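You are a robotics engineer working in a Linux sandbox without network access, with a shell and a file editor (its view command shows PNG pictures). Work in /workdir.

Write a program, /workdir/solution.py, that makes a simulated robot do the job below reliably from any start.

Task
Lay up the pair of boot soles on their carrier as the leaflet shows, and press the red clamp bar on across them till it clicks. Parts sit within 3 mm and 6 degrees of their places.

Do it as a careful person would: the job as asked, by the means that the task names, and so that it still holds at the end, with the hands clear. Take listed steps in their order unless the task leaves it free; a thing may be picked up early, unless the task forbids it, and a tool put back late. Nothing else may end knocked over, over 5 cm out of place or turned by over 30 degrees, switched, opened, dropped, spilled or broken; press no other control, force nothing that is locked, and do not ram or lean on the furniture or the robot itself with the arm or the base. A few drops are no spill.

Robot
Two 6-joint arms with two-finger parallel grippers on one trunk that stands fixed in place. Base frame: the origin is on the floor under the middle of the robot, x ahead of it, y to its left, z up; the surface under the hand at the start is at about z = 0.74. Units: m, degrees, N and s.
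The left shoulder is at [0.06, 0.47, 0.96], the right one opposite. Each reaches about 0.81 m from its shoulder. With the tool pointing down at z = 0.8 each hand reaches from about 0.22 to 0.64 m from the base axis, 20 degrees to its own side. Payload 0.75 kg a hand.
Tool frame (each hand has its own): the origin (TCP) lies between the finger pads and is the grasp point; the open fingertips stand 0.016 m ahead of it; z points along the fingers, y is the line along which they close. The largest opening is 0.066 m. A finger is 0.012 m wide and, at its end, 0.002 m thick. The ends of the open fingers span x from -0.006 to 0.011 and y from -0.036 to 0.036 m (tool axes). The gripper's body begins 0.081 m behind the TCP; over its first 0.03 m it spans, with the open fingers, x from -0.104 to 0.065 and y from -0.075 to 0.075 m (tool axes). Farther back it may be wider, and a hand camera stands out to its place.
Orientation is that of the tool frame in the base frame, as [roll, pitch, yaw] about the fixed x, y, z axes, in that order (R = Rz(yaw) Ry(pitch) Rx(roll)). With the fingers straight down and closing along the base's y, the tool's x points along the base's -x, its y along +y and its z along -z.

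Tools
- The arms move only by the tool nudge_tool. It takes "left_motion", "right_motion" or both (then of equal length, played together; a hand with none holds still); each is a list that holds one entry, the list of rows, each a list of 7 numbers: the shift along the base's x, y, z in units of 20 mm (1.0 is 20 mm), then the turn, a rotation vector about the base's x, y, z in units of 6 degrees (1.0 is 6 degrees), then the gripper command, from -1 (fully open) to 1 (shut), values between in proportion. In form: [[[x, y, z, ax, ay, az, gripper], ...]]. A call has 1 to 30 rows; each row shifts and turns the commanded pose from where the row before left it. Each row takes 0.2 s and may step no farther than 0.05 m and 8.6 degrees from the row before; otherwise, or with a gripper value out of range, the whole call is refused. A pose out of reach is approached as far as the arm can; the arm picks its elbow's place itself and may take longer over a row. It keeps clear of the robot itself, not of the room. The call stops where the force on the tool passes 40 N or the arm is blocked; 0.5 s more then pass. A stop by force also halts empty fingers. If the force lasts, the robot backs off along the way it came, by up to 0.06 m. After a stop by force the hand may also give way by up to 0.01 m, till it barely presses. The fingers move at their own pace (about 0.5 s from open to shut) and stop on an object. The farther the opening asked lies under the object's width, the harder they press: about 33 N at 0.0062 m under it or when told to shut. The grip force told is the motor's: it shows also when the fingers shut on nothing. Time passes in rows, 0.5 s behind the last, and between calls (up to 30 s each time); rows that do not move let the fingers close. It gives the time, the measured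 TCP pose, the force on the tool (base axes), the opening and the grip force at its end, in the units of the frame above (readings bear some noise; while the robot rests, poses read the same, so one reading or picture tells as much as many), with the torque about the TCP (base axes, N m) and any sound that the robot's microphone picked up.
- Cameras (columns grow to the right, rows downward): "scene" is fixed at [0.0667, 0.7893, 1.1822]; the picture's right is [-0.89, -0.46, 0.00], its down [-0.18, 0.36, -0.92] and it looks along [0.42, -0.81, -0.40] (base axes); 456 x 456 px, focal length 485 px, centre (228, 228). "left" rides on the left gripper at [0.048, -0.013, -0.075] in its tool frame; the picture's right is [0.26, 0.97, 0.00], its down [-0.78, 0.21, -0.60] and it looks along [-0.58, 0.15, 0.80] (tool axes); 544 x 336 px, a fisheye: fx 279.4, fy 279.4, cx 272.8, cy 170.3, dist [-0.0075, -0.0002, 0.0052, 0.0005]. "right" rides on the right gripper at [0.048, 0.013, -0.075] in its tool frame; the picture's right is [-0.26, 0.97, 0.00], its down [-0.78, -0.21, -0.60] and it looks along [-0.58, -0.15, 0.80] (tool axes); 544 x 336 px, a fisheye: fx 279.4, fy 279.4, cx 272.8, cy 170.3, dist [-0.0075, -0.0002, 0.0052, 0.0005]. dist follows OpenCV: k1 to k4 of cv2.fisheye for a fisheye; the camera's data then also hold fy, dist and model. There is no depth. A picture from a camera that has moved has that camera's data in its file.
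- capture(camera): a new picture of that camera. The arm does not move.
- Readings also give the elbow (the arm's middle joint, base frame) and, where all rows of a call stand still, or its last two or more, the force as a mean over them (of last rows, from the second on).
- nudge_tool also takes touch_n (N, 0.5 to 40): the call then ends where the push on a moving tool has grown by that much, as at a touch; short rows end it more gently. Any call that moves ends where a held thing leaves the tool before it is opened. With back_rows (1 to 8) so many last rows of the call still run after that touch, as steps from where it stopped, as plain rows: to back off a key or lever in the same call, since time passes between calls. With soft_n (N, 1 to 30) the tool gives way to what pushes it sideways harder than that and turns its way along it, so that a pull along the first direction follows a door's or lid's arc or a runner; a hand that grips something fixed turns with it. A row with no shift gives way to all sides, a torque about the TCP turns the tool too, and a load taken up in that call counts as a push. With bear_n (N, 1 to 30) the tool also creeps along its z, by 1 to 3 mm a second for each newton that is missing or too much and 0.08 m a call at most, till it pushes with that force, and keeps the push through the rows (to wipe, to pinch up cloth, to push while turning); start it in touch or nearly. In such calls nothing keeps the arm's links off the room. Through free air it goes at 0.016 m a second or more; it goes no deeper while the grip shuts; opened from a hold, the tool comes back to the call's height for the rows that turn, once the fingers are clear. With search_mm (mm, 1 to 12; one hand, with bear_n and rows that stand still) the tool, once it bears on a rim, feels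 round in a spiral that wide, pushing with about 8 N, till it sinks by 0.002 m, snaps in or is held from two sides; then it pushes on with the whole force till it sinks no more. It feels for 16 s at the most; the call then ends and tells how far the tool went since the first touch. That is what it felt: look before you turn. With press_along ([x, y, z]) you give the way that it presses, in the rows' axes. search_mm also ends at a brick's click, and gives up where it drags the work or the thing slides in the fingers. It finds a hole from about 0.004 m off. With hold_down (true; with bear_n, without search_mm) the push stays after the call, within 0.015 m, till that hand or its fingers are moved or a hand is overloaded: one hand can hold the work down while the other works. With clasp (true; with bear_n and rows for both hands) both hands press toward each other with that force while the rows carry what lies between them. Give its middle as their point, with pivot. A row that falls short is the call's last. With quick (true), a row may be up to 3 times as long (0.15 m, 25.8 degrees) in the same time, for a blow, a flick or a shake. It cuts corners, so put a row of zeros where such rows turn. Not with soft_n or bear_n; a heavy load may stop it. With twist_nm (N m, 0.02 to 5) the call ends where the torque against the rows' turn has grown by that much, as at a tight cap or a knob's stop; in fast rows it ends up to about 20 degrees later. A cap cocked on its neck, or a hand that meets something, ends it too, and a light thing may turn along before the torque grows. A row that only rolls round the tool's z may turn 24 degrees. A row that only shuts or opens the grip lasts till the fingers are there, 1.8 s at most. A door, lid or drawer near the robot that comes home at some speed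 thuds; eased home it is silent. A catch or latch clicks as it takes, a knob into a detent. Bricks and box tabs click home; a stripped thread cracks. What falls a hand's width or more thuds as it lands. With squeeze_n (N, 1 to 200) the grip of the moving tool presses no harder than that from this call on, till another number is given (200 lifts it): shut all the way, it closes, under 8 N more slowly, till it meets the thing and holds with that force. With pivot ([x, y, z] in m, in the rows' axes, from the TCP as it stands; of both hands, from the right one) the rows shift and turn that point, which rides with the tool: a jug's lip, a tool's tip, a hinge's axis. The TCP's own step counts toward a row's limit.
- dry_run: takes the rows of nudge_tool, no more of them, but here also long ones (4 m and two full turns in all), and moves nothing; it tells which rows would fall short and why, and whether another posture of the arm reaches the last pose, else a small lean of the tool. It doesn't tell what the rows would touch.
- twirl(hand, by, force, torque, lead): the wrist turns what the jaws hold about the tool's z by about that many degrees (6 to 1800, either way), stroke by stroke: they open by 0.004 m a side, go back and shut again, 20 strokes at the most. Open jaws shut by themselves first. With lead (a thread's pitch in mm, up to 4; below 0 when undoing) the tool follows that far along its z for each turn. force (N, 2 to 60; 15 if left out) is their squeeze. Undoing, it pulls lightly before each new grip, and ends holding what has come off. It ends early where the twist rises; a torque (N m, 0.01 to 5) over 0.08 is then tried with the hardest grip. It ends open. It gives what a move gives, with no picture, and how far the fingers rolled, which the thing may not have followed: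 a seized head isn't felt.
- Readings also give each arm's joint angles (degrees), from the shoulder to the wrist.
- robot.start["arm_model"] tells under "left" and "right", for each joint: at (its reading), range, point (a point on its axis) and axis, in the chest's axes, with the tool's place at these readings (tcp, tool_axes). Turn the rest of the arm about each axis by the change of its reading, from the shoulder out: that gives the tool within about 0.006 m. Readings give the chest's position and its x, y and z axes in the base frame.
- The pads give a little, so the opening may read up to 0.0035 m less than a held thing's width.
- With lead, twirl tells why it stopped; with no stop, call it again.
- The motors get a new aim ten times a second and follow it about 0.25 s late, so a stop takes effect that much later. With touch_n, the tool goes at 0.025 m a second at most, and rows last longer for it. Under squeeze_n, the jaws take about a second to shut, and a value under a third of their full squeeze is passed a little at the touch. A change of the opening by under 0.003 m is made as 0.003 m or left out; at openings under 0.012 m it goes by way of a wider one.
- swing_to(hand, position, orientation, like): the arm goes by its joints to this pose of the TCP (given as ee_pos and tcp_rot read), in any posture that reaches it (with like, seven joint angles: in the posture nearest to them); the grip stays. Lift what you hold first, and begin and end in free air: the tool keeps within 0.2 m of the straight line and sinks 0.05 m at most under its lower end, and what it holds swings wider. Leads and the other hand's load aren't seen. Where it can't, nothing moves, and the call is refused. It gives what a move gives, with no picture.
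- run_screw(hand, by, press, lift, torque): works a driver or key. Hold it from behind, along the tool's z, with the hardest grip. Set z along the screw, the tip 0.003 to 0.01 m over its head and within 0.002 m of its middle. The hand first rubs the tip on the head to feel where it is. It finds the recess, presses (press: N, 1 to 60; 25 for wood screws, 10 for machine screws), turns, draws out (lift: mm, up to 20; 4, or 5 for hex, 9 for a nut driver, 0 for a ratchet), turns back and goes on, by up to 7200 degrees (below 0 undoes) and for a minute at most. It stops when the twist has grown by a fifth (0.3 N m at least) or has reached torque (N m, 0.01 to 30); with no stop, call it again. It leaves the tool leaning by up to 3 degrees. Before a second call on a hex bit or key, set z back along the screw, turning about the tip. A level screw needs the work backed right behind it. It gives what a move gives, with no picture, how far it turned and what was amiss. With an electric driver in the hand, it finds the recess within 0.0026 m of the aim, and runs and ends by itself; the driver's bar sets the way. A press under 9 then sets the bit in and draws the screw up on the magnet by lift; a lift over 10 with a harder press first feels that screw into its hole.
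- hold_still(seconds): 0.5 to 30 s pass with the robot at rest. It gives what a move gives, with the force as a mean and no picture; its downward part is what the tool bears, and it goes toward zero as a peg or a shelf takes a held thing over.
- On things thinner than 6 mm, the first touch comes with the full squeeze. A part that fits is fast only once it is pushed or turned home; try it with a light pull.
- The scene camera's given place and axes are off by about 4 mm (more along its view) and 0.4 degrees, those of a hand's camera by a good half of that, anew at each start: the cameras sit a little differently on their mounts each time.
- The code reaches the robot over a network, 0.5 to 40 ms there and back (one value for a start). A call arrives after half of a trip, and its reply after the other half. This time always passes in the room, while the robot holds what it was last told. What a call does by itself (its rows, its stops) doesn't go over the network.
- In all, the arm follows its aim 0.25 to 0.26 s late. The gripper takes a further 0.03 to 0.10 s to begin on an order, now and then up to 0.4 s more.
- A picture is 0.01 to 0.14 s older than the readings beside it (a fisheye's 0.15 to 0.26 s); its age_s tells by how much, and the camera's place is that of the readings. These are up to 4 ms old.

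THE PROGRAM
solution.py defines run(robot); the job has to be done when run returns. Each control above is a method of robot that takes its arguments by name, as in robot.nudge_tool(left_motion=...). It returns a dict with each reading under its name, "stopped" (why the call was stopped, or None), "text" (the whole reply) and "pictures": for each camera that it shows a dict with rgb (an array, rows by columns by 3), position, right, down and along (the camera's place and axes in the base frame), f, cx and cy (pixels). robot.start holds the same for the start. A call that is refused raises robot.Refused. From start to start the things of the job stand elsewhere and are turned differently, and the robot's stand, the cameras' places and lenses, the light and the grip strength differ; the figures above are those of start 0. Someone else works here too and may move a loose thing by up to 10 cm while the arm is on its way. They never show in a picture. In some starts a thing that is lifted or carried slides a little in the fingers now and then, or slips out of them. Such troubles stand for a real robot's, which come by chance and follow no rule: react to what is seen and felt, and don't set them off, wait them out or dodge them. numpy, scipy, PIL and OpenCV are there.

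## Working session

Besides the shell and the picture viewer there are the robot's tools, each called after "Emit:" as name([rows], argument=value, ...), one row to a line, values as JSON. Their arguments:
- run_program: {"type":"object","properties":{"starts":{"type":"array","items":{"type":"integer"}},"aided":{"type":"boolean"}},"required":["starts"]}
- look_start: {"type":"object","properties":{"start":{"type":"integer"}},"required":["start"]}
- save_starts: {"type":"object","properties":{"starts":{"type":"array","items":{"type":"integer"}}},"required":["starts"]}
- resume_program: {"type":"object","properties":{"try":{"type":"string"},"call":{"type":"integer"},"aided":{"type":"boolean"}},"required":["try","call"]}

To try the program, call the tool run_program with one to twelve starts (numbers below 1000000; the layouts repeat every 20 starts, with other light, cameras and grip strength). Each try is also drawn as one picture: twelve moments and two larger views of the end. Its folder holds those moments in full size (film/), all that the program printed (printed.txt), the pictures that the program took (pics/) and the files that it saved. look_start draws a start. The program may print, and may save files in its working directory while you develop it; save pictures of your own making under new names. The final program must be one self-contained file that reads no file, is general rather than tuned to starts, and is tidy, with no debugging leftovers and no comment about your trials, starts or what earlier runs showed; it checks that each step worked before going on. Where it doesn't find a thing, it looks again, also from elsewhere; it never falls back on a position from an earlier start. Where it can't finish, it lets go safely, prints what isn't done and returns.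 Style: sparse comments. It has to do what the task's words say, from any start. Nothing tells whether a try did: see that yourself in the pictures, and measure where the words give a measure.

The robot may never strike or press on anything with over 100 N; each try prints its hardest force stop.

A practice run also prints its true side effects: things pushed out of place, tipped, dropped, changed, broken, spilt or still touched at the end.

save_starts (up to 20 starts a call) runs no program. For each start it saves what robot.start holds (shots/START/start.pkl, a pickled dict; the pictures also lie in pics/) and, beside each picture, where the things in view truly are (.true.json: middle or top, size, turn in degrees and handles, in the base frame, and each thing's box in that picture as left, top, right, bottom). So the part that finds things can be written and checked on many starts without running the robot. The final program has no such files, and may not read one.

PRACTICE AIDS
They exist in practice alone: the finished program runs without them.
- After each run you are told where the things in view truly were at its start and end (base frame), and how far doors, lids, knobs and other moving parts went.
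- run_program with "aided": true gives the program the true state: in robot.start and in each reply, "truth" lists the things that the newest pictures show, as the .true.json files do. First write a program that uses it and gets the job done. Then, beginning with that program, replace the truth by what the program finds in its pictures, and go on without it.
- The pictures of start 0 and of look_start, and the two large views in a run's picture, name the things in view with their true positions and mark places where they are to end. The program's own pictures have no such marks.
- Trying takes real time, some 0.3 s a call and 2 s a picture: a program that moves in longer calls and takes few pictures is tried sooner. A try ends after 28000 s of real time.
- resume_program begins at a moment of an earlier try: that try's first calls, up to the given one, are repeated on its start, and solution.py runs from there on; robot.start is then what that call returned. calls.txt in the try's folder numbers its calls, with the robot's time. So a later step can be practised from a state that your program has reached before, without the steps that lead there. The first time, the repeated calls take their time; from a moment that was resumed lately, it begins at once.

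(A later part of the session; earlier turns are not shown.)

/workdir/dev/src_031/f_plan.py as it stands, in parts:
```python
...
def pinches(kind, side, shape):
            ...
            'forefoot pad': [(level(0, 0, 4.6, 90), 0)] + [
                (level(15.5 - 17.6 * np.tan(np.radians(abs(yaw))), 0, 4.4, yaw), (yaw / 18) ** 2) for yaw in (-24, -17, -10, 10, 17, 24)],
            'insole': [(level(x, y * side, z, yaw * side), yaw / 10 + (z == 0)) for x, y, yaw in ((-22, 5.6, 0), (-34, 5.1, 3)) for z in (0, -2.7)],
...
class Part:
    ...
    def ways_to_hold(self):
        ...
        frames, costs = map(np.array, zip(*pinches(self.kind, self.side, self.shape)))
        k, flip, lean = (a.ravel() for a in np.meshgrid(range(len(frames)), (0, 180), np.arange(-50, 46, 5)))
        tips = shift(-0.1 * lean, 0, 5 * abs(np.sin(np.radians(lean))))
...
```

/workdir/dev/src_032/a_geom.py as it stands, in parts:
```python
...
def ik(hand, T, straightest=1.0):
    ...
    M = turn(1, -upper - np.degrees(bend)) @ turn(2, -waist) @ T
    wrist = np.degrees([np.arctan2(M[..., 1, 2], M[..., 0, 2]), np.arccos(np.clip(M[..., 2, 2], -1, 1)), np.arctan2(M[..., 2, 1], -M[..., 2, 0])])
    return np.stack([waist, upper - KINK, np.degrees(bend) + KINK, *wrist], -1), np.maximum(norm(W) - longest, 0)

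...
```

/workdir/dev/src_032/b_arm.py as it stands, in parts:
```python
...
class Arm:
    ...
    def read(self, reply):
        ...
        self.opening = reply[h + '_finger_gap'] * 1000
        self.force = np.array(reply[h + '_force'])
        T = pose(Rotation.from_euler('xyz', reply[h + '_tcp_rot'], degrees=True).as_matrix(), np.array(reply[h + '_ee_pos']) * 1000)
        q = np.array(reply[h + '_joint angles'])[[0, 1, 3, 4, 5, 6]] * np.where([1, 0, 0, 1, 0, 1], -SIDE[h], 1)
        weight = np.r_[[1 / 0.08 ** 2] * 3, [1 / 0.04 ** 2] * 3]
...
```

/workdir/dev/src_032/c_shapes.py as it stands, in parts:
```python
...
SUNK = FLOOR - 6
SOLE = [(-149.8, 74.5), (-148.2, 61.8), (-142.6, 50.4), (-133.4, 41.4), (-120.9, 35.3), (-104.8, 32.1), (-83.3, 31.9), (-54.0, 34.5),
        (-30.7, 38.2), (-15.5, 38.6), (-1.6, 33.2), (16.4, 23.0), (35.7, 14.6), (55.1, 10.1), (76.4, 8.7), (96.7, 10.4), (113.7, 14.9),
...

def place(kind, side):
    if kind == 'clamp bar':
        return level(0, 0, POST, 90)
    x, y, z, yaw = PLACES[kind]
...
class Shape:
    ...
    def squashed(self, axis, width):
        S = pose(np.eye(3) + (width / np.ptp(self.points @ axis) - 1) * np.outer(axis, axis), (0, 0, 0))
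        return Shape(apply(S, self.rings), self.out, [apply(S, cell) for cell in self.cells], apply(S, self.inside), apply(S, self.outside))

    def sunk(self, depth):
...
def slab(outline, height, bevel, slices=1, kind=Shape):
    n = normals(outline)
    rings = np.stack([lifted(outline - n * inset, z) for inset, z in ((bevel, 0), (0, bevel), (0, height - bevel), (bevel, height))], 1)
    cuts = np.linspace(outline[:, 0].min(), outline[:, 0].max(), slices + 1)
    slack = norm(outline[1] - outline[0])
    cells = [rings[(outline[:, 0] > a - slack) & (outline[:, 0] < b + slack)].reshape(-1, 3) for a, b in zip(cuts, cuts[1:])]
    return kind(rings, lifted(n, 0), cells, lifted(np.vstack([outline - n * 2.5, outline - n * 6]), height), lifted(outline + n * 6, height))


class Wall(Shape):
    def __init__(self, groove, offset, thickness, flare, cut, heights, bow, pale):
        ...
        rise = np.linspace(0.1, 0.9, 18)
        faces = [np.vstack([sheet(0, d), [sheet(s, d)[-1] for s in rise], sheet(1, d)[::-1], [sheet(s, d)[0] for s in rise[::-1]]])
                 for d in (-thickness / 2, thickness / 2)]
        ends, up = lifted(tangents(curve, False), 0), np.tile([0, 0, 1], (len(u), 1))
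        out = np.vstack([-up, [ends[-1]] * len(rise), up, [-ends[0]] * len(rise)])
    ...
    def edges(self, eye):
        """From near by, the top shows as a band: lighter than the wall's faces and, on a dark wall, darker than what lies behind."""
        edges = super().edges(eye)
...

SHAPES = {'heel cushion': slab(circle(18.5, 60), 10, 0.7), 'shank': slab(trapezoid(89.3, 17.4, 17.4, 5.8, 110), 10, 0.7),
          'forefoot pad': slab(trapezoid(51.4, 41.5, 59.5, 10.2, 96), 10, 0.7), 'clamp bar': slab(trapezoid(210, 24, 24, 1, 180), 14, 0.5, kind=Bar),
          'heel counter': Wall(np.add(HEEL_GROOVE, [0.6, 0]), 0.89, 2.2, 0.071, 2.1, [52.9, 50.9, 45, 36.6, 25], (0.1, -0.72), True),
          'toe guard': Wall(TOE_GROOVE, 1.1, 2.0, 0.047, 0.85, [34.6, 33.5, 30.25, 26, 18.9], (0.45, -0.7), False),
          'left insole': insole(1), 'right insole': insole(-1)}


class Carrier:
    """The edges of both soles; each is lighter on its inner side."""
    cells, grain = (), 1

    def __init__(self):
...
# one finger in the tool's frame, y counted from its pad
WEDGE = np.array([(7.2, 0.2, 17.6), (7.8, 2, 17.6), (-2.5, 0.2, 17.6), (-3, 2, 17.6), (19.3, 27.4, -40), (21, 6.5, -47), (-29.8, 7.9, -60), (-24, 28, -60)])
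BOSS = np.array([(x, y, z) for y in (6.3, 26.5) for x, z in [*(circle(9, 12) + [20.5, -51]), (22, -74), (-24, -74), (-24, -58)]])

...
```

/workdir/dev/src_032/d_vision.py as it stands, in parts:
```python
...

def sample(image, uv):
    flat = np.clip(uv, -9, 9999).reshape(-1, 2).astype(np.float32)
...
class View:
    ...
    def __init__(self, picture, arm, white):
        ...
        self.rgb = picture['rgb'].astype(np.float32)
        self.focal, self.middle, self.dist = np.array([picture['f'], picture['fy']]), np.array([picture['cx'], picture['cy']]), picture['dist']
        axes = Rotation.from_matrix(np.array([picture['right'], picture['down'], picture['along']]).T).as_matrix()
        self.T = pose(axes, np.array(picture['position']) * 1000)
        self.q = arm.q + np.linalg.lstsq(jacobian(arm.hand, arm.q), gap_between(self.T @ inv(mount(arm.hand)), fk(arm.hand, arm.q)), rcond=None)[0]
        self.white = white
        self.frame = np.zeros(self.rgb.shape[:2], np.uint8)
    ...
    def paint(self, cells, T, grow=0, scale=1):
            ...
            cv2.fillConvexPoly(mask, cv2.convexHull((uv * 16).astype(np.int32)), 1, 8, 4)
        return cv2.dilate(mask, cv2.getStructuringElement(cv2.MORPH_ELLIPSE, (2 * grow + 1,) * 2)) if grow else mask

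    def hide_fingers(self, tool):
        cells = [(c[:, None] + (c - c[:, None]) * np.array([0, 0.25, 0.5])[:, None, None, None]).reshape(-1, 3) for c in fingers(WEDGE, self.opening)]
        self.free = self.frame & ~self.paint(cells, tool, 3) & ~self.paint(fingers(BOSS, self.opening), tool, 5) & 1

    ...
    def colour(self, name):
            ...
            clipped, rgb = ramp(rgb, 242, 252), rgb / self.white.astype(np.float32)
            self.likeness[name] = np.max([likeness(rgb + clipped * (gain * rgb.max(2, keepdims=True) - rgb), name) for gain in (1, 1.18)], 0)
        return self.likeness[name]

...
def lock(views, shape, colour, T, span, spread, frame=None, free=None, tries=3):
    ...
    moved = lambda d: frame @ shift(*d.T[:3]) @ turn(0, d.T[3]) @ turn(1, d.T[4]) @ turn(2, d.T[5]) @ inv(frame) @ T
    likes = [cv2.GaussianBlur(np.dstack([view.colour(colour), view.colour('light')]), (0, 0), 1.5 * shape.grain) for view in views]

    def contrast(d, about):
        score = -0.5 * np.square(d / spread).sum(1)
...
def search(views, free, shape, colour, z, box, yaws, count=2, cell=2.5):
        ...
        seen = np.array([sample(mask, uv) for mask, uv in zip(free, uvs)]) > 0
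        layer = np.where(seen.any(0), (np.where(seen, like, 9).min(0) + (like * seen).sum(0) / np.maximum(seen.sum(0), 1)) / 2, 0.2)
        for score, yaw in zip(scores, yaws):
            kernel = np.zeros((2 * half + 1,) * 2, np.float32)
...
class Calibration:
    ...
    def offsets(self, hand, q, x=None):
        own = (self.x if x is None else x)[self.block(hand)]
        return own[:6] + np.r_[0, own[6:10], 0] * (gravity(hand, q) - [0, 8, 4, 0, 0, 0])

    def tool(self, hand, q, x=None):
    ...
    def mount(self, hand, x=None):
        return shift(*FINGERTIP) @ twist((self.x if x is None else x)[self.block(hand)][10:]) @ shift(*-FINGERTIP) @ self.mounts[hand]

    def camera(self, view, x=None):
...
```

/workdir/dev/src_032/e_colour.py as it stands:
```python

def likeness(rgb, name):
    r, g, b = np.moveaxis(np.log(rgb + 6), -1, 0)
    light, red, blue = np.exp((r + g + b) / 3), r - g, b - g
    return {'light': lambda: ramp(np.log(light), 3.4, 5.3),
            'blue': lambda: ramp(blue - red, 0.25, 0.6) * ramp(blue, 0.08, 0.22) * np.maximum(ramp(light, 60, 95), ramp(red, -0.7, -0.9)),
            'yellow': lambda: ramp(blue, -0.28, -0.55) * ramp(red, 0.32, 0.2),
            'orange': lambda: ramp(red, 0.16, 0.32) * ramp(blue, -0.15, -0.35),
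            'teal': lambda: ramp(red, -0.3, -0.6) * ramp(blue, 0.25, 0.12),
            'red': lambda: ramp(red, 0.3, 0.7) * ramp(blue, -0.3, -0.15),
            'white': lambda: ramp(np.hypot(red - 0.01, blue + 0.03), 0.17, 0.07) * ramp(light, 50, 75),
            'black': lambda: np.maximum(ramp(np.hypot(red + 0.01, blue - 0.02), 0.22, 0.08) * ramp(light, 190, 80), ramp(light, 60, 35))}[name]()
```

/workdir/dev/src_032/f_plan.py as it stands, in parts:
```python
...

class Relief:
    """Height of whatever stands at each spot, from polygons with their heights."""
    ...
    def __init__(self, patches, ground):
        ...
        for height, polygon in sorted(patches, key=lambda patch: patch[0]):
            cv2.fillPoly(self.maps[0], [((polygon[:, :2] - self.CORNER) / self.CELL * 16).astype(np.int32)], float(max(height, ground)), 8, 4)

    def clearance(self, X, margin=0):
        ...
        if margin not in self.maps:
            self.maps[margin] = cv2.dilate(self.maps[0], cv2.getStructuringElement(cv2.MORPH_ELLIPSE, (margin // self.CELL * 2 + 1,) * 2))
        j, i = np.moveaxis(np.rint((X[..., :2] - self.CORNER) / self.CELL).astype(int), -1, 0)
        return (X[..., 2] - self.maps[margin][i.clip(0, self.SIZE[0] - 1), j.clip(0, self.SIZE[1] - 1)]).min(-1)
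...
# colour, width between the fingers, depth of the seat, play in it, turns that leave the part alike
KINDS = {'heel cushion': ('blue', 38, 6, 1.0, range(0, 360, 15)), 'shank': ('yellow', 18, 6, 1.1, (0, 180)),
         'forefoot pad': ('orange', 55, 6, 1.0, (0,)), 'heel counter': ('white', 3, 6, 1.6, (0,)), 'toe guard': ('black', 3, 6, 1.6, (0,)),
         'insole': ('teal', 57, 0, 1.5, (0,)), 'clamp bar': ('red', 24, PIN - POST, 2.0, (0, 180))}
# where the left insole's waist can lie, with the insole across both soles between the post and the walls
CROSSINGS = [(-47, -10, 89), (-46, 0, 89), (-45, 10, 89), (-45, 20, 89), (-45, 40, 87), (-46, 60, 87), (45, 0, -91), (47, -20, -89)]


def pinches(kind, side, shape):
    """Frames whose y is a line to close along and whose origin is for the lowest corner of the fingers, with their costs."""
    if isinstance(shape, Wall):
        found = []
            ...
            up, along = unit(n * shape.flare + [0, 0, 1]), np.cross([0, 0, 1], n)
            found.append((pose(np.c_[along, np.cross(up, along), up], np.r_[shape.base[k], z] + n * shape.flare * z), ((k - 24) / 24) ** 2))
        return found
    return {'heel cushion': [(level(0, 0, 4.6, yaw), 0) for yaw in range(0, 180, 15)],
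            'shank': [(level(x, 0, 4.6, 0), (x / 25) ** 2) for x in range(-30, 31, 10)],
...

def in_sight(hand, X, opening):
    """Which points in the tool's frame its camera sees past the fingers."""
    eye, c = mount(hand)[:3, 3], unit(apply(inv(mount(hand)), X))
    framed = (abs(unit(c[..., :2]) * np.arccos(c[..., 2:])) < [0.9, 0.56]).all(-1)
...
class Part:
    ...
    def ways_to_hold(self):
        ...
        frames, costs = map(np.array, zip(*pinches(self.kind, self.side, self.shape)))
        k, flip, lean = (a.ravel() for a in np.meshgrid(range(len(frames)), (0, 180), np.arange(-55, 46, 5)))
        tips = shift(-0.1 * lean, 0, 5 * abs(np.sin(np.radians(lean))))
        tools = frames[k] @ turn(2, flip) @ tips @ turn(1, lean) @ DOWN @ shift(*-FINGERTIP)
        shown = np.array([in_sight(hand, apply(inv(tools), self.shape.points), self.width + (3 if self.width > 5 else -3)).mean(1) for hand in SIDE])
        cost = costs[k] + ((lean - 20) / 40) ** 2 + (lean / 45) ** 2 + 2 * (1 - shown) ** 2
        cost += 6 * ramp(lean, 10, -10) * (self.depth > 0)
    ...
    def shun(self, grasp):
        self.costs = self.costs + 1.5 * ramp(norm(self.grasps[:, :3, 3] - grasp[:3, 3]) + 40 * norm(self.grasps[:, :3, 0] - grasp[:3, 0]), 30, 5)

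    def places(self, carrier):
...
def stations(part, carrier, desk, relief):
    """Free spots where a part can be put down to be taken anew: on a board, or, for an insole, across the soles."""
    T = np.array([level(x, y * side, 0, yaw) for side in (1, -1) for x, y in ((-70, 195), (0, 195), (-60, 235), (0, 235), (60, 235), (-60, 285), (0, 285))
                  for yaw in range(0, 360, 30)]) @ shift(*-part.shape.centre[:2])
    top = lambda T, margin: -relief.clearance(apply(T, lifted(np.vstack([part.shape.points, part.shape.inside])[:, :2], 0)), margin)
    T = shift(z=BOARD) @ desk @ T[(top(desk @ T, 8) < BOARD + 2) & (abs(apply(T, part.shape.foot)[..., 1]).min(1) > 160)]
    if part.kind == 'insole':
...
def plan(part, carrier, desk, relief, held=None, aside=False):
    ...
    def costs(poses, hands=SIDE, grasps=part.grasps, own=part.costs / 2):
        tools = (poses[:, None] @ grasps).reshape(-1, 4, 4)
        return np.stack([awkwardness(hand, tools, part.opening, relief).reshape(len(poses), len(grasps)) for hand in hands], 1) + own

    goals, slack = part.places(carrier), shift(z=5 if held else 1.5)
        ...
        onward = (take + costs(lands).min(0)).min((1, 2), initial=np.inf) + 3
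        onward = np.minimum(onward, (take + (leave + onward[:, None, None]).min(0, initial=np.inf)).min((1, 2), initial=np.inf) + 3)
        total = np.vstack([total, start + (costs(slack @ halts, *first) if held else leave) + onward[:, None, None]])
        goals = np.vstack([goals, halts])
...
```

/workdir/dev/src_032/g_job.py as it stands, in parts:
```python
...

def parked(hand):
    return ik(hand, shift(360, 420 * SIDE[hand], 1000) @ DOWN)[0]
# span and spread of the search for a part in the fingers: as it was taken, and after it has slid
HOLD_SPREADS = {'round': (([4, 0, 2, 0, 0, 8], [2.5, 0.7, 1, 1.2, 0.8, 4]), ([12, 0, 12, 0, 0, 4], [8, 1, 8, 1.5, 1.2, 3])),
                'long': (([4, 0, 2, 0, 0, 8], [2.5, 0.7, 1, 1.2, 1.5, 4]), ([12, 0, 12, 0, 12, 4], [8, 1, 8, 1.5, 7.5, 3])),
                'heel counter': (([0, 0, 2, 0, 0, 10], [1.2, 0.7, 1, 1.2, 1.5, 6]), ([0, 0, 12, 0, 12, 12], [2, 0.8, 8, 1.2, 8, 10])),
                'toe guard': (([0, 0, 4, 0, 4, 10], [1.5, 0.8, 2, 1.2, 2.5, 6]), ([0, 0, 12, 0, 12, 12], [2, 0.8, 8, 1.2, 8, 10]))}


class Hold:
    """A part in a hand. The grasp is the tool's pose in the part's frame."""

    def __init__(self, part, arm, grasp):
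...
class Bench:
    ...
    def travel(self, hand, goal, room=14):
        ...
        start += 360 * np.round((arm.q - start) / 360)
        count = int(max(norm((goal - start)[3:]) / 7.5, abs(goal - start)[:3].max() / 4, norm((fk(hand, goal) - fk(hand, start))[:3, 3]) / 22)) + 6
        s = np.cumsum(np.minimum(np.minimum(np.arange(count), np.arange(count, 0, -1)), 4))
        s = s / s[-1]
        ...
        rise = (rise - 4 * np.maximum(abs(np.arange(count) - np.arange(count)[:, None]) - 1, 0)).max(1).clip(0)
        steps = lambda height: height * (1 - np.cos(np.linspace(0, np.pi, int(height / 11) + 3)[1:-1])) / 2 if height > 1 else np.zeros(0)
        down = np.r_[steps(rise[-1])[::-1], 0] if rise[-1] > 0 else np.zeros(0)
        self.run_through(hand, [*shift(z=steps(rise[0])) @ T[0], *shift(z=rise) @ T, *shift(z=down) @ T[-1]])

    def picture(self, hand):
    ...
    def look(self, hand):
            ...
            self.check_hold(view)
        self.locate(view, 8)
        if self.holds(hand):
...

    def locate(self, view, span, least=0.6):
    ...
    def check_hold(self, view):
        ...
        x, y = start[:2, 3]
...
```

```bash
cd /workdir; cat > /tmp/tidy.py <<'E'
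exec(open('/workdir/dev/ed.py').read())
sub('a_geom.py',"""    wrist = np.degrees([np.arctan2(M[..., 1, 2], M[..., 0, 2]), np.arccos(np.clip(M[..., 2, 2], -1, 1)), np.arctan2(M[..., 2, 1], -M[..., 2, 0])])
""","""    wrist = np.degrees(np.arctan2(M[..., 1, 2], M[..., 0, 2])), tilt(M), np.degrees(np.arctan2(M[..., 2, 1], -M[..., 2, 0]))
""")
sub('b_arm.py',"""        T = pose(Rotation.from_euler('xyz', reply[h + '_tcp_rot'], degrees=True).as_matrix(), np.array(reply[h + '_ee_pos']) * 1000)
""","""        R = Rotation.from_euler('xyz', reply[h + '_tcp_rot'], degrees=True).as_matrix()
        T = pose(R, np.array(reply[h + '_ee_pos']) * 1000)
""")
import re,textwrap
s=open('/workdir/src/c_shapes.py').read(); i=s.index('SOLE = ['); j=s.index(']\n',i)
items=re.findall(r'\([^)]*\)',s[i:j]); lines=['SOLE = [']
for k,it in enumerate(items):
    t=it+(',' if k<len(items)-1 else ']')
    if len(lines[-1])+len(t)+1>122: lines.append('        '+t)
    else: lines[-1]+=('' if k==0 else ' ')+t
open('/workdir/src/c_shapes.py','w').write(s[:i]+'\n'.join(lines)+s[j+1:])
sub('c_shapes.py',"""        return Shape(apply(S, self.rings), self.out, [apply(S, cell) for cell in self.cells], apply(S, self.inside), apply(S, self.outside))
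""","""        cells = [apply(S, cell) for cell in self.cells]
        return Shape(apply(S, self.rings), self.out, cells, apply(S, self.inside), apply(S, self.outside))
""")
sub('c_shapes.py',"""    rings = np.stack([lifted(outline - n * inset, z) for inset, z in ((bevel, 0), (0, bevel), (0, height - bevel), (bevel, height))], 1)
""","""    profile = (bevel, 0), (0, bevel), (0, height - bevel), (bevel, height)
    rings = np.stack([lifted(outline - n * inset, z) for inset, z in profile], 1)
""")
sub('c_shapes.py',"""    return kind(rings, lifted(n, 0), cells, lifted(np.vstack([outline - n * 2.5, outline - n * 6]), height), lifted(outline + n * 6, height))
""","""    inside, outside = lifted(np.vstack([outline - n * 2.5, outline - n * 6]), height), lifted(outline + n * 6, height)
    return kind(rings, lifted(n, 0), cells, inside, outside)
""")
sub('c_shapes.py',"""        faces = [np.vstack([sheet(0, d), [sheet(s, d)[-1] for s in rise], sheet(1, d)[::-1], [sheet(s, d)[0] for s in rise[::-1]]])
                 for d in (-thickness / 2, thickness / 2)]
""","""        faces = [np.vstack([sheet(0, d), [sheet(s, d)[-1] for s in rise],
                            sheet(1, d)[::-1], [sheet(s, d)[0] for s in rise[::-1]]]) for d in (-thickness / 2, thickness / 2)]
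""")
sub('c_shapes.py',"""From near by, the top shows as a band: lighter than the wall's faces and, on a dark wall, darker than what lies behind.""","""From near by, the top shows as a band: lighter than the faces and, on a dark wall, darker than what is behind.""")
between('c_shapes.py',"SHAPES = {","\n\nclass Carrier","""SHAPES = {
    'heel cushion': slab(circle(18.5, 60), 10, 0.7),
    'shank': slab(trapezoid(89.3, 17.4, 17.4, 5.8, 110), 10, 0.7),
    'forefoot pad': slab(trapezoid(51.4, 41.5, 59.5, 10.2, 96), 10, 0.7),
    'heel counter': Wall(np.add(HEEL_GROOVE, [0.6, 0]), 0.89, 2.2, 0.071, 2.1, [52.9, 50.9, 45, 36.6, 25], (0.1, -0.72), True),
    'toe guard': Wall(TOE_GROOVE, 1.1, 2.0, 0.047, 0.85, [34.6, 33.5, 30.25, 26, 18.9], (0.45, -0.7), False),
    'left insole': insole(1),
    'right insole': insole(-1),
    'clamp bar': slab(trapezoid(210, 24, 24, 1, 180), 14, 0.5, kind=Bar),
}
""")
sub('c_shapes.py',"(-3, 2, 17.6), (19.3, 27.4, -40)","(-3, 2, 17.6),\n                  (19.3, 27.4, -40)")
sub('d_vision.py',"""        self.focal, self.middle, self.dist = np.array([picture['f'], picture['fy']]), np.array([picture['cx'], picture['cy']]), picture['dist']
""","""        self.focal, self.middle = np.array([picture['f'], picture['fy']]), np.array([picture['cx'], picture['cy']])
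        self.dist = picture['dist']
""")
sub('d_vision.py',"""        self.q = arm.q + np.linalg.lstsq(jacobian(arm.hand, arm.q), gap_between(self.T @ inv(mount(arm.hand)), fk(arm.hand, arm.q)), rcond=None)[0]
""","""        moved = gap_between(self.T @ inv(mount(arm.hand)), fk(arm.hand, arm.q))
        self.q = arm.q + np.linalg.lstsq(jacobian(arm.hand, arm.q), moved, rcond=None)[0]
""")
sub('d_vision.py',"""        cells = [(c[:, None] + (c - c[:, None]) * np.array([0, 0.25, 0.5])[:, None, None, None]).reshape(-1, 3) for c in fingers(WEDGE, self.opening)]
""","""        along = np.array([0, 0.25, 0.5])[:, None, None, None]
        cells = [(c[:, None] + (c - c[:, None]) * along).reshape(-1, 3) for c in fingers(WEDGE, self.opening)]
""")
sub('d_vision.py',"""            self.likeness[name] = np.max([likeness(rgb + clipped * (gain * rgb.max(2, keepdims=True) - rgb), name) for gain in (1, 1.18)], 0)
""","""            guesses = [rgb + clipped * (gain * rgb.max(2, keepdims=True) - rgb) for gain in (1, 1.18)]
            self.likeness[name] = np.max([likeness(guess, name) for guess in guesses], 0)
""")
sub('d_vision.py',"""    likes = [cv2.GaussianBlur(np.dstack([view.colour(colour), view.colour('light')]), (0, 0), 1.5 * shape.grain) for view in views]
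""","""    likes = [cv2.GaussianBlur(np.dstack([view.colour(colour), view.colour('light')]), (0, 0), 1.5 * shape.grain)
             for view in views]
""")
sub('d_vision.py',"""        layer = np.where(seen.any(0), (np.where(seen, like, 9).min(0) + (like * seen).sum(0) / np.maximum(seen.sum(0), 1)) / 2, 0.2)
""","""        least, mean = np.where(seen, like, 9).min(0), (like * seen).sum(0) / np.maximum(seen.sum(0), 1)
        layer = np.where(seen.any(0), (least + mean) / 2, 0.2)
""")
sub('d_vision.py',"""        return shift(*FINGERTIP) @ twist((self.x if x is None else x)[self.block(hand)][10:]) @ shift(*-FINGERTIP) @ self.mounts[hand]
""","""        own = (self.x if x is None else x)[self.block(hand)]
        return shift(*FINGERTIP) @ twist(own[10:]) @ shift(*-FINGERTIP) @ self.mounts[hand]
""")
between('e_colour.py',"    return {'light'",None,"""    return {
        'light': lambda: ramp(np.log(light), 3.4, 5.3),
        'blue': lambda: (ramp(blue - red, 0.25, 0.6) * ramp(blue, 0.08, 0.22)
                         * np.maximum(ramp(light, 60, 95), ramp(red, -0.7, -0.9))),
        'yellow': lambda: ramp(blue, -0.28, -0.55) * ramp(red, 0.32, 0.2),
        'orange': lambda: ramp(red, 0.16, 0.32) * ramp(blue, -0.15, -0.35),
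        'teal': lambda: ramp(red, -0.3, -0.6) * ramp(blue, 0.25, 0.12),
        'red': lambda: ramp(red, 0.3, 0.7) * ramp(blue, -0.3, -0.15),
        'white': lambda: ramp(np.hypot(red - 0.01, blue + 0.03), 0.17, 0.07) * ramp(light, 50, 75),
        'black': lambda: np.maximum(ramp(np.hypot(red + 0.01, blue - 0.02), 0.22, 0.08) * ramp(light, 190, 80),
                                    ramp(light, 60, 35)),
    }[name]()
""")
sub('f_plan.py',"""            cv2.fillPoly(self.maps[0], [((polygon[:, :2] - self.CORNER) / self.CELL * 16).astype(np.int32)], float(max(height, ground)), 8, 4)
""","""            corners = ((polygon[:, :2] - self.CORNER) / self.CELL * 16).astype(np.int32)
            cv2.fillPoly(self.maps[0], [corners], float(max(height, ground)), 8, 4)
""")
sub('f_plan.py',"""            self.maps[margin] = cv2.dilate(self.maps[0], cv2.getStructuringElement(cv2.MORPH_ELLIPSE, (margin // self.CELL * 2 + 1,) * 2))
""","""            self.maps[margin] = grown(self.maps[0], margin // self.CELL)
""")
sub('d_vision.py',"""        return cv2.dilate(mask, cv2.getStructuringElement(cv2.MORPH_ELLIPSE, (2 * grow + 1,) * 2)) if grow else mask
""","""        return grown(mask, grow) if grow else mask
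""")
sub('d_vision.py',"""def sample(image, uv):""","""def grown(image, radius):
    return cv2.dilate(image, cv2.getStructuringElement(cv2.MORPH_ELLIPSE, (2 * radius + 1,) * 2))


def sample(image, uv):""")
between('f_plan.py',"KINDS = {","# where the left insole","""KINDS = {
    'heel cushion': ('blue', 38, 6, 1.0, range(0, 360, 15)),
    'shank': ('yellow', 18, 6, 1.1, (0, 180)),
    'forefoot pad': ('orange', 55, 6, 1.0, (0,)),
    'heel counter': ('white', 3, 6, 1.6, (0,)),
    'toe guard': ('black', 3, 6, 1.6, (0,)),
    'insole': ('teal', 57, 0, 1.5, (0,)),
    'clamp bar': ('red', 24, PIN - POST, 2.0, (0, 180)),
}
""")
sub('f_plan.py',"(-45, 40, 87), (-46, 60, 87), (45, 0, -91), (47, -20, -89)]","(-45, 40, 87), (-46, 60, 87),\n             (45, 0, -91), (47, -20, -89)]\n# spots on the left board, from the carrier's middle\nBOARD_SPOTS = [(-70, 195), (0, 195), (-60, 235), (0, 235), (60, 235), (-60, 285), (0, 285)]")
sub('f_plan.py',"""            found.append((pose(np.c_[along, np.cross(up, along), up], np.r_[shape.base[k], z] + n * shape.flare * z), ((k - 24) / 24) ** 2))
""","""            frame = pose(np.c_[along, np.cross(up, along), up], np.r_[shape.base[k], z] + n * shape.flare * z)
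            found.append((frame, ((k - 24) / 24) ** 2))
""")
between('f_plan.py',"    return {'heel cushion': [(level","\n\ndef in_sight","""    slanted = [(level(17.5 - 17.6 * np.tan(np.radians(abs(yaw))), 0, 3.9, yaw), (yaw / 18) ** 2)
               for yaw in (-24, -17, -10, 10, 17, 24)]
    return {
        'heel cushion': [(level(0, 0, 4.6, yaw), 0) for yaw in range(0, 180, 15)],
        'shank': [(level(x, 0, 4.6, 0), (x / 25) ** 2) for x in range(-30, 31, 10)],
        'forefoot pad': [(level(0, 0, 4.6, 90), 0)] + slanted,
        'insole': [(level(x, y * side, z, yaw * side), yaw / 10 + (z == 0))
                   for x, y, yaw in ((-22, 5.6, 0), (-34, 5.1, 3)) for z in (0, -2.7)],
        'clamp bar': [(level(x, 0, 4, 0), (x / 45) ** 2) for x in range(-60, 61, 20)],
    }[kind]
""")
sub('f_plan.py',"""        shown = np.array([in_sight(hand, apply(inv(tools), self.shape.points), self.width + (3 if self.width > 5 else -3)).mean(1) for hand in SIDE])
""","""        gap = self.width + (3 if self.width > 5 else -3)
        shown = np.array([in_sight(hand, apply(inv(tools), self.shape.points), gap).mean(1) for hand in SIDE])
""")
sub('f_plan.py',"""        self.costs = self.costs + 1.5 * ramp(norm(self.grasps[:, :3, 3] - grasp[:3, 3]) + 40 * norm(self.grasps[:, :3, 0] - grasp[:3, 0]), 30, 5)
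""","""        apart = norm(self.grasps[:, :3, 3] - grasp[:3, 3]) + 40 * norm(self.grasps[:, :3, 0] - grasp[:3, 0])
        self.costs = self.costs + 1.5 * ramp(apart, 30, 5)
""")
between('f_plan.py',"    T = np.array([level(x, y * side, 0, yaw) for side","    T = shift(z=BOARD) @ desk","""    def top(T, margin):
        return -relief.clearance(apply(T, lifted(np.vstack([part.shape.points, part.shape.inside])[:, :2], 0)), margin)

    T = np.array([level(x, y * side, 0, yaw) for side in (1, -1) for x, y in BOARD_SPOTS for yaw in range(0, 360, 30)])
    T = T @ shift(*-part.shape.centre[:2])
""")
sub('f_plan.py',"""        return np.stack([awkwardness(hand, tools, part.opening, relief).reshape(len(poses), len(grasps)) for hand in hands], 1) + own
""","""        each = [awkwardness(hand, tools, part.opening, relief).reshape(len(poses), len(grasps)) for hand in hands]
        return np.stack(each, 1) + own
""")
sub('f_plan.py',"""        onward = np.minimum(onward, (take + (leave + onward[:, None, None]).min(0, initial=np.inf)).min((1, 2), initial=np.inf) + 3)
""","""        second = (leave + onward[:, None, None]).min(0, initial=np.inf)
        onward = np.minimum(onward, (take + second).min((1, 2), initial=np.inf) + 3)
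""")
between('g_job.py',"HOLD_SPREADS = {","\n\nclass Hold","""HOLD_SPREADS = {
    'round': (([4, 0, 2, 0, 0, 8], [2.5, 0.7, 1, 1.2, 0.8, 4]), ([12, 0, 12, 0, 0, 4], [8, 1, 8, 1.5, 1.2, 3])),
    'long': (([4, 0, 2, 0, 0, 8], [2.5, 0.7, 1, 1.2, 1.5, 4]), ([12, 0, 12, 0, 12, 4], [8, 1, 8, 1.5, 7.5, 3])),
    'heel counter': (([0, 0, 2, 0, 0, 10], [1.2, 0.7, 1, 1.2, 1.5, 6]), ([0, 0, 12, 0, 12, 12], [2, 0.8, 8, 1.2, 8, 10])),
    'toe guard': (([0, 0, 4, 0, 4, 10], [1.5, 0.8, 2, 1.2, 2.5, 6]), ([0, 0, 12, 0, 12, 12], [2, 0.8, 8, 1.2, 8, 10])),
}
""")
sub('g_job.py',"""        count = int(max(norm((goal - start)[3:]) / 7.5, abs(goal - start)[:3].max() / 4, norm((fk(hand, goal) - fk(hand, start))[:3, 3]) / 22)) + 6
""","""        distance = norm((fk(hand, goal) - fk(hand, start))[:3, 3])
        count = int(max(norm((goal - start)[3:]) / 7.5, abs(goal - start)[:3].max() / 4, distance / 22)) + 6
""")
sub('g_job.py',"""        steps = lambda height: height * (1 - np.cos(np.linspace(0, np.pi, int(height / 11) + 3)[1:-1])) / 2 if height > 1 else np.zeros(0)
        down = np.r_[steps(rise[-1])[::-1], 0] if rise[-1] > 0 else np.zeros(0)
        self.run_through(hand, [*shift(z=steps(rise[0])) @ T[0], *shift(z=rise) @ T, *shift(z=down) @ T[-1]])
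""","""        down = np.r_[eased(rise[-1])[::-1], 0] if rise[-1] > 0 else np.zeros(0)
        self.run_through(hand, [*shift(z=eased(rise[0])) @ T[0], *shift(z=rise) @ T, *shift(z=down) @ T[-1]])
""")
sub('g_job.py',"""def parked(hand):""","""def eased(height):
    return height * (1 - np.cos(np.linspace(0, np.pi, int(height / 11) + 3)[1:-1])) / 2 if height > 1 else np.zeros(0)


def parked(hand):""")
sub('g_job.py',"""            fit = lock([view], CARRIER, 'light', carrier, [span, span, 0, 0, 0, span / 4], [10, 10, 4, 2, 2, 3], free=[free], tries=8)
""","""            fit = lock([view], CARRIER, 'light', carrier, [8, 8, 0, 0, 0, 2], [10, 10, 4, 2, 2, 3], free=[free], tries=8)
""")
sub('g_job.py',"def locate(self, view, span, least=0.6)","def locate(self, view, least=0.6)")
sub('g_job.py',"self.locate(view, 8)","self.locate(view)")
sub('g_job.py',"self.locate(view, 8, 0.72)","self.locate(view, 0.72)")
sub('g_job.py',"""Measure how the part lies in the fingers. Its outline tells little of its depth, so that stays as it was unless the part has slid.""","""Measure how the part lies in the fingers. Its outline tells little of its depth, so that is kept unless it slid.""")
sub('g_job.py',"""            slid = max((lock([view], shape, part.colour, T, *room, hub, tries=4) for T, room in starts), key=lambda fit: fit.share)
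""","""            fits = [lock([view], shape, part.colour, T, *room, hub, tries=4) for T, room in starts]
            slid = max(fits, key=lambda fit: fit.share)
""")
sub('g_job.py',"""                fit = lock([view], Fingers(view.opening), 'light', np.eye(4), [4, 4, 4, 0, 0, 0], [3, 3, 3, 0.01, 0.01, 0.01], free=[view.frame])
""","""                span, spread = [4, 4, 4, 0, 0, 0], [3, 3, 3, 0.01, 0.01, 0.01]
                fit = lock([view], Fingers(view.opening), 'light', np.eye(4), span, spread, free=[view.frame])
""")
between('g_job.py',"                    sole = sample(view.rgb","                    return\n","""                    self.white[hand] = cast(sample(view.rgb, view.project(CARRIER.inside, view.carrier)))
""")
sub('e_colour.py',"def likeness(rgb, name):",'''def cast(pixels):
    """The colour cast of the light, from pixels of something white; shadows and clipped ones are left out."""
    light = pixels.mean(1)
    good = (light > np.percentile(light, 30)) & (pixels.max(1) < 250) | (light == np.sort(light)[len(light) // 2])
    return np.median(pixels[good] / light[good, None], 0)


def likeness(rgb, name):''')
sub('g_job.py',"""            for _, T in search([view], [view.free], CARRIER, 'light', 0, (x - 280, x + 280, y - 260, y + 260), heading(start) + np.arange(-15, 16, 3), 6):
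""","""            for _, T in search([view], [view.free], CARRIER, 'light', 0, area, yaws, 6):
""")
sub('g_job.py',"""        x, y = start[:2, 3]
        self.cal.loosen(15)""","""        area, yaws = around(start[:2, 3], 280, 260), heading(start) + np.arange(-15, 16, 3)
        self.cal.loosen(15)""")
sub('g_job.py',"""def eased(height):""","""def around(point, length, width):
    return point[0] - length, point[0] + length, point[1] - width, point[1] + width


def eased(height):""")
sub('g_job.py',"(spot[0] - 230, spot[0] + 230, spot[1] - 220, spot[1] + 220)","around(spot, 230, 220)")
sub('g_job.py',"""Fit a part near a pose, whose tilt is kept unless another fits clearly better. One view tells little of a flat part's tilt.""","""Fit a part near a pose. One view tells little of a flat part's tilt, so that is kept unless another fits better.""")
sub('g_job.py',"""            fit = lock(views, shape, part.colour, T, [span, span, 0, rocking, rocking, 4], [10, 10, rise, *[10 if rocking else 0.7] * 2, 10], free=free)
""","""            spread = [10, 10, rise, *[10 if rocking else 0.7] * 2, 10]
            fit = lock(views, shape, part.colour, T, [span, span, 0, rocking, rocking, 4], spread, free=free)
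""")
sub('g_job.py',"""        found = sorted((hit for z in heights for hit in search(views, free, part.shape, part.colour, z, area, yaws)), key=lambda hit: -hit[0])
""","""        found = [hit for z in heights for hit in search(views, free, part.shape, part.colour, z, area, yaws)]
        found.sort(key=lambda hit: -hit[0])
""")
sub('h_lay.py',"""Bring the held part straight down over a pose. Trial strokes that stop short of the brink show how far the arm strays.""","""Bring the held part straight down over a pose. Strokes that stop short of the brink show how far the arm strays.""")
sub('h_lay.py',"""            down = foot[:, 2].max() < depth - 1.2 and foot[:, 2].mean() < depth + sink - 3.1 if depth else foot[:, 2].mean() < sink + 5
""","""            highest, mean = foot[:, 2].max(), foot[:, 2].mean()
            down = highest < depth - 1.2 and mean < depth + sink - 3.1 if depth else mean < sink + 5
""")
sub('h_lay.py',"(part.width > 5 or foot[:, 2].max() < 7.5)","(part.width > 5 or highest < 7.5)")
sub('h_lay.py',"""Bring a hand over the handiest of some spots in the carrier's frame. Gives the hand and the tool's pose at that spot.""","""Bring a hand over the handiest of some spots in the carrier's frame. Gives the hand and the tool's pose there.""")
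sub('h_lay.py',"""        tools = level(*np.array(spots)[k].T, yaw) @ shift(z=5 * abs(np.sin(np.radians(lean)))) @ turn(1, lean) @ DOWN @ shift(*-FINGERTIP)
        costs = np.array([awkwardness(hand, self.cal.carrier() @ shift(z=2) @ tools, opening, self.relief()) + (lean / 20) ** 2 for hand in SIDE])
""","""        tools = level(*np.array(spots)[k].T, yaw) @ leaning(lean)
        placed = self.cal.carrier() @ shift(z=2) @ tools
        costs = np.array([awkwardness(hand, placed, opening, self.relief()) + (lean / 20) ** 2 for hand in SIDE])
""")
sub('f_plan.py',"""        tips = shift(-0.1 * lean, 0, 5 * abs(np.sin(np.radians(lean))))
        tools = frames[k] @ turn(2, flip) @ tips @ turn(1, lean) @ DOWN @ shift(*-FINGERTIP)
""","""        tools = frames[k] @ turn(2, flip) @ shift(-0.1 * lean) @ leaning(lean)
""")
sub('f_plan.py',"""class Relief:""",'''def leaning(lean):
    """Poses of the tool that lean sideways with the lowest corner of the fingers at z = 0."""
    return shift(z=5 * abs(np.sin(np.radians(lean)))) @ turn(1, lean) @ DOWN @ shift(*-FINGERTIP)


class Relief:''')
sub('h_lay.py',"""A carrier at the limit of reach is drawn nearer for the work, and pushed most of the way back before the bar goes on.""","""A carrier at the limit of reach is drawn nearer, and pushed most of the way back before the bar goes on.""")
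between('h_lay.py',"                    shown = np.array([[len(covered","                    if not part.seated:\n                        self.inspect","""                    def area(masks):
                        return sum(len(covered(view, part.shape, part.colour, part.pose, mask)) for view, mask in zip(views, masks))

                    if area(view.without(self.known(part)) for view in views) > 0.5 * area(view.free for view in views):
                        self.judge(part, views)
""")
between('h_lay.py',"                    def area(masks):","                    if not part.seated:\n                        self.inspect","""                    if self.mostly_shown(part, views):
                        self.judge(part, views)
""")
sub('g_job.py',"""    def from_place(self, part, T):""","""    def mostly_shown(self, part, views):
        areas = [[len(covered(view, part.shape, part.colour, part.pose, mask))
                  for mask in (view.without(self.known(part)), view.free)] for view in views]
        shown, whole = np.sum(areas, 0)
        return shown > 0.5 * whole

    def from_place(self, part, T):""")
E
python3 /tmp/tidy.py && ./build.sh final && awk 'length($0)>124 {print NR": "$0}' solution.py; python3 dev/lint.py solution.py | grep -v "unused local"; cat dev/replay.py | head -60
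```

```text
115:     upper = np.degrees(np.arctan2(norm(W[..., :2]), W[..., 2]) - np.arctan2(FORE * np.sin(bend), UPPER + FORE * np.cos(bend)))
252: PLACES = {'heel cushion': (-104, 73.96, SUNK, 0), 'shank': (-22.06, 74.38, SUNK, -2.31), 'forefoot pad': (69.29, 64.26, SUNK, -7),
318:         """Edge points, the way along and out of each, and its tone: 1 if lighter inside, -1 if darker, 0 if told by colour."""
355:     cells = [rings[(outline[:, 0] > a - slack) & (outline[:, 0] < b + slack)].reshape(-1, 3) for a, b in zip(cuts, cuts[1:])]
374:                             sheet(1, d)[::-1], [sheet(s, d)[0] for s in rise[::-1]]]) for d in (-thickness / 2, thickness / 2)]
420:     'heel counter': Wall(np.add(HEEL_GROOVE, [0.6, 0]), 0.89, 2.2, 0.071, 2.1, [52.9, 50.9, 45, 36.6, 25], (0.1, -0.72), True),
460: BOSS = np.array([(x, y, z) for y in (6.3, 26.5) for x, z in [*(circle(9, 12) + [20.5, -51]), (22, -74), (-24, -74), (-24, -58)]])
582:     peak = (strength > np.roll(strength, 1, 1)) & (strength >= np.roll(strength, -1, 1)) & (strength > 2.5) & (abs(s) <= reach)
639:     grid = np.stack(np.meshgrid(*[np.linspace(-s, s, 2 * int(min(np.ceil(s / 2), 6)) + 1) for s in span]), -1).reshape(-1, 6)
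654:     """Level poses at height z, anywhere in a box of the table, at which all views show the shape's colour and none around it."""
703:     """Kalman filter over each arm's joint offsets, flex and camera mount, and the carrier's x, y and yaw, at first and now."""
813: BODY = [box((-20, 20), (-75, 75), (-81, -111)), box((30, 66), (-35, 35), (-68, -111)), box((-104, -60), (-25, 25), (-93, -111))]
905:     """Frames whose y is a line to close along and whose origin is for the lowest corner of the fingers, with their costs."""
1100:         """A path of the tool, changed so that the held part stays upright and, as far as the arm reaches, well over the table."""
1104:         T[:, :3, :3] = Rotation.from_rotvec(np.cross(up, unit(up[0] + np.outer(s, up[-1] - up[0])))).as_matrix() @ T[:, :3, :3]
1157:         """Measure how the part lies in the fingers. Its outline tells little of its depth, so that is kept unless it slid."""
1251:         """Fit a part near a pose. One view tells little of a flat part's tilt, so that is kept unless another fits better."""
1253:         free, shape = [view.without(self.known(part)) for view in views], part.shape.sunk(FLOOR - T[2, 3]) if sunk else part.shape
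1317:         return [self.view_of(hand, x, y * side, 325, spin) for x, y, spin in ((-70, 260, -100), (0, 330, 0), (60, 280, 100))]
1424:         self.line(hand, part.pose @ shift(z=part.shape.centre[2] * 2 + 12 - apply(grasp, FINGERTIP)[2]) @ grasp, goal, free=True)
1443:         """Bring the held part straight down over a pose. Strokes that stop short of the brink show how far the arm strays."""
1590:         self.line(hand, tool, *[shift(*ahead * way + [0, 0, up]) @ tool for ahead, up in ((6, 0), (20, 7), (30, 9), (30, 45))])
1725:     undone = [f'lay the {part.name}' for part in job.parts if not part.seated] + ['press the clamp bar on'] * (not job.clicked)
undefined T in top
undefined margin in top
unused globals ['run']
unused attrs ['force']
unknown attrs []
"""replay a run through its own solution.py (or the current sources) and collect the notes with views"""
import sys,pickle,glob,cv2,numpy as np
exec(open('/workdir/dev/mont.py').read())
class End(BaseException): pass
class Fake:
    class Refused(Exception): pass
    def __init__(s,run,stop):
        s.dir=glob.glob(f'/workdir/runs/{run}')[0]; s.log=pickle.load(open(s.dir+'/log.pkl','rb')); s.start=s.log[0][2]; s.k=0; s.stop=stop
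        s.files=sorted((f for f in glob.glob(s.dir+'/pics/*.png') if not f.split('/')[-1].startswith('000')),key=lambda f:int(f.split('/')[-1].split('_')[0]))[-sum(l[0]=='capture' for l in s.log):]
    def __getattr__(s,name):
        def call(**kw):
            s.k+=1
            if s.k>=len(s.log) or s.k>s.stop: raise End
            n,k,r=s.log[s.k]
            if n!=name: print('diverged at',s.k,n,name); raise End
            if isinstance(r,str): raise s.Refused(r)
            return dict(r,pictures={c:dict(p,rgb=cv2.imread(s.files.pop(0))[...,::-1].copy()) for c,p in r.get('pictures',{}).items()})
        return call
def replay(run,stop=10**9,current=False,patch=None,want=None):
    G={}; F=Fake(run,stop); N=[]
    src=''.join(open(f).read() for f in sorted(glob.glob('/workdir/src/[a-y]_*.py'))) if current else open(F.dir+'/solution.py').read().split('\nimport pickle, traceback')[0]
    exec(compile(src,'sol','exec'),G)
    def note(what,view,fit,shape,free,data):
        if want is not None and F.k not in want: return
        if view is not None: import copy; view=copy.copy(view)
        N.append(dict(call=F.k,what=what,view=view,fit=fit,shape=shape,free=free,data=data))
    G['note']=note
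    init=G['View'].__init__; old=[]
    def vinit(v,*a):
        init(v,*a); old.append(v)
        if len(old)>14: o=old.pop(0); o.likeness={}
    G['View'].__init__=vinit
    if patch: patch(G)
    if 'SKIP' in open(F.dir+'/notes.txt').read():
        _lay=G['Job'].lay
        def lay(s,part):
            try: _lay(s,part)
            except G['Trouble'] as t: G['note']('SKIP',None,None,None,None,str(t))
        G['Job'].lay=lay
    G['job']=job=G['Job'](F)
    try: job.work()
    except (End,TypeError): pass
    except G['Trouble'] as e: print('Trouble',e)
    return G,N
def draw(G,n,fx=1.2,T=None):
    v=n['view']; im=v.rgb[...,::-1].copy(); im[n['free']==0]=im[n['free']==0]*.8+[0,0,30]
    im=cv2.resize(im.clip(0,255).astype(np.uint8),None,fx=fx,fy=fx,interpolation=cv2.INTER_CUBIC)
    for u in (G['outline'](v,n['shape'],n['fit'].T if T is None else T,n['free'])[1]+.5)*fx-.5: cv2.circle(im,(int(u[0]*16),int(u[1]*16)),10,(255,0,255),-1,cv2.LINE_AA,4)
    cv2.putText(im,'%d %s %.2f'%(n['call'],n['what'],n['fit'].share),(4,16),0,.55,(0,0,0),3); cv2.putText(im,'%d %s %.2f'%(n['call'],n['what'],n['fit'].share),(4,16),0,.55,(255,255,255),1)
    return im
np.set_printoptions(precision=2,suppress=True,linewidth=190)
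if __name__=='__main__':
    want=[a.split(':') for a in sys.argv[2:]]
    G,N=replay(sys.argv[1],max(int(w[0]) for w in want),want=[int(w[0]) for w in want]); ims=[]
    for w in want:
        c=[n for n in N if n['call']==int(w[0]) and n['view'] is not None and (w[1] in n['what'] if len(w)>1 else True)]
        ims.append(draw(G,c[-1]))
    cv2.imwrite('/workdir/v/a.png',mont(ims,min(3,len(ims))))
```

```bash
cd /workdir; python3 - <<'E'
exec(open('/workdir/dev/ed.py').read())
sub('b_arm.py',"self.force = np.array(reply[h + '_force'])","self.force = np.array(reply[h + '_force'])  #dbg")
sub('a_geom.py',"""    upper = np.degrees(np.arctan2(norm(W[..., :2]), W[..., 2]) - np.arctan2(FORE * np.sin(bend), UPPER + FORE * np.cos(bend)))
""","""    slope = np.arctan2(norm(W[..., :2]), W[..., 2])
    upper = np.degrees(slope - np.arctan2(FORE * np.sin(bend), UPPER + FORE * np.cos(bend)))
""")
between('c_shapes.py',"PLACES = {","\n\ndef place","""PLACES = {
    'heel cushion': (-104, 73.96, SUNK, 0),
    'shank': (-22.06, 74.38, SUNK, -2.31),
    'forefoot pad': (69.29, 64.26, SUNK, -7),
    'heel counter': (-83, 73.94, SUNK, 180),
    'toe guard': (84.85, 62.44, SUNK, -6.49),
    'insole': (0, 70, RIM, 0),
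}
""")
sub('c_shapes.py',"for y in (6.3, 26.5) for x, z in","for y in (6.3, 26.5)\n                 for x, z in")
sub('f_plan.py',"(-68, -111)), box((-104","(-68, -111)),\n        box((-104")
sub('d_vision.py',"Level poses at height z, anywhere in a box of the table, at which all views show the shape's colour and none around it.","Level poses at height z, in a box of the table, at which all views show the shape's colour and none around it.")
sub('g_job.py',"""        free, shape = [view.without(self.known(part)) for view in views], part.shape.sunk(FLOOR - T[2, 3]) if sunk else part.shape
""","""        shape = part.shape.sunk(FLOOR - T[2, 3]) if sunk else part.shape
        free = [view.without(self.known(part)) for view in views]
""")
sub('g_job.py',"""        T[:, :3, :3] = Rotation.from_rotvec(np.cross(up, unit(up[0] + np.outer(s, up[-1] - up[0])))).as_matrix() @ T[:, :3, :3]
""","""        upright = unit(up[0] + np.outer(s, up[-1] - up[0]))
        T[:, :3, :3] = Rotation.from_rotvec(np.cross(up, upright)).as_matrix() @ T[:, :3, :3]
""")
sub('h_lay.py',"""        self.line(hand, part.pose @ shift(z=part.shape.centre[2] * 2 + 12 - apply(grasp, FINGERTIP)[2]) @ grasp, goal, free=True)
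""","""        above = part.shape.centre[2] * 2 + 12 - apply(grasp, FINGERTIP)[2]
        self.line(hand, part.pose @ shift(z=above) @ grasp, goal, free=True)
""")
sub('h_lay.py',"""        self.line(hand, tool, *[shift(*ahead * way + [0, 0, up]) @ tool for ahead, up in ((6, 0), (20, 7), (30, 9), (30, 45))])
""","""        sweep = [shift(*ahead * way + [0, 0, up]) @ tool for ahead, up in ((6, 0), (20, 7), (30, 9), (30, 45))]
        self.line(hand, tool, *sweep)
""")
sub('h_lay.py',"""    undone = [f'lay the {part.name}' for part in job.parts if not part.seated] + ['press the clamp bar on'] * (not job.clicked)
""","""    undone = [f'lay the {part.name}' for part in job.parts if not part.seated]
    undone += ['press the clamp bar on'] * (not job.clicked)
""")
E
cat > dev/t27.py <<'E'
exec(open('/workdir/dev/replay.py').read().split("if __name__")[0])
def go(d,run):
    src=''.join(open(f).read() for f in sorted(glob.glob(f'/workdir/{d}/[a-y]_*.py'))).replace('17.5 - 17.6','15.5 - 17.6').replace('0, 3.9, yaw','0, 4.4, yaw').replace('arange(-55,','arange(-50,')
    G={}; exec(compile(src,'sol','exec'),G); G['note']=lambda *a:None
    init=G['View'].__init__; old=[]
    def vinit(v,*a):
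        init(v,*a); old.append(v)
        if len(old)>14: o=old.pop(0); o.likeness={}
    G['View'].__init__=vinit
    F=Fake(run,10**9); worst=[0,0]
    class W:
        start=F.start; Refused=F.Refused
        def __getattr__(s,n):
            def c(**kw):
                r=getattr(F,n)(**kw); k=F.log[F.k][1]
                for a in kw:
                    if 'motion' in a:
                        e=abs(np.array(kw[a])-k[a]).max() if np.shape(kw[a])==np.shape(k.get(a)) else 99
                        if e>worst[0]: worst[:]=e,F.k
                return r
            return c
    try: G['run'](W())
    except End: print('End')
    print(run,F.k,len(F.log),worst)
go('src',sys.argv[1])
E
(timeout 560 python3 dev/t27.py 031_start237 & timeout 560 python3 dev/t27.py 031_start178; wait)
```

```text
Both soles are laid up and the clamp bar has clicked.
031_start178 511 512 [np.float64(2.0005462564309795e-11), 349]
Both soles are laid up and the clamp bar has clicked.
031_start237 683 684 [np.float64(5.551634152389795e-11), 506]
```

```bash
cd /workdir; ./build.sh dev; cp -r src dev/src_033
```

```text
(no output)
```

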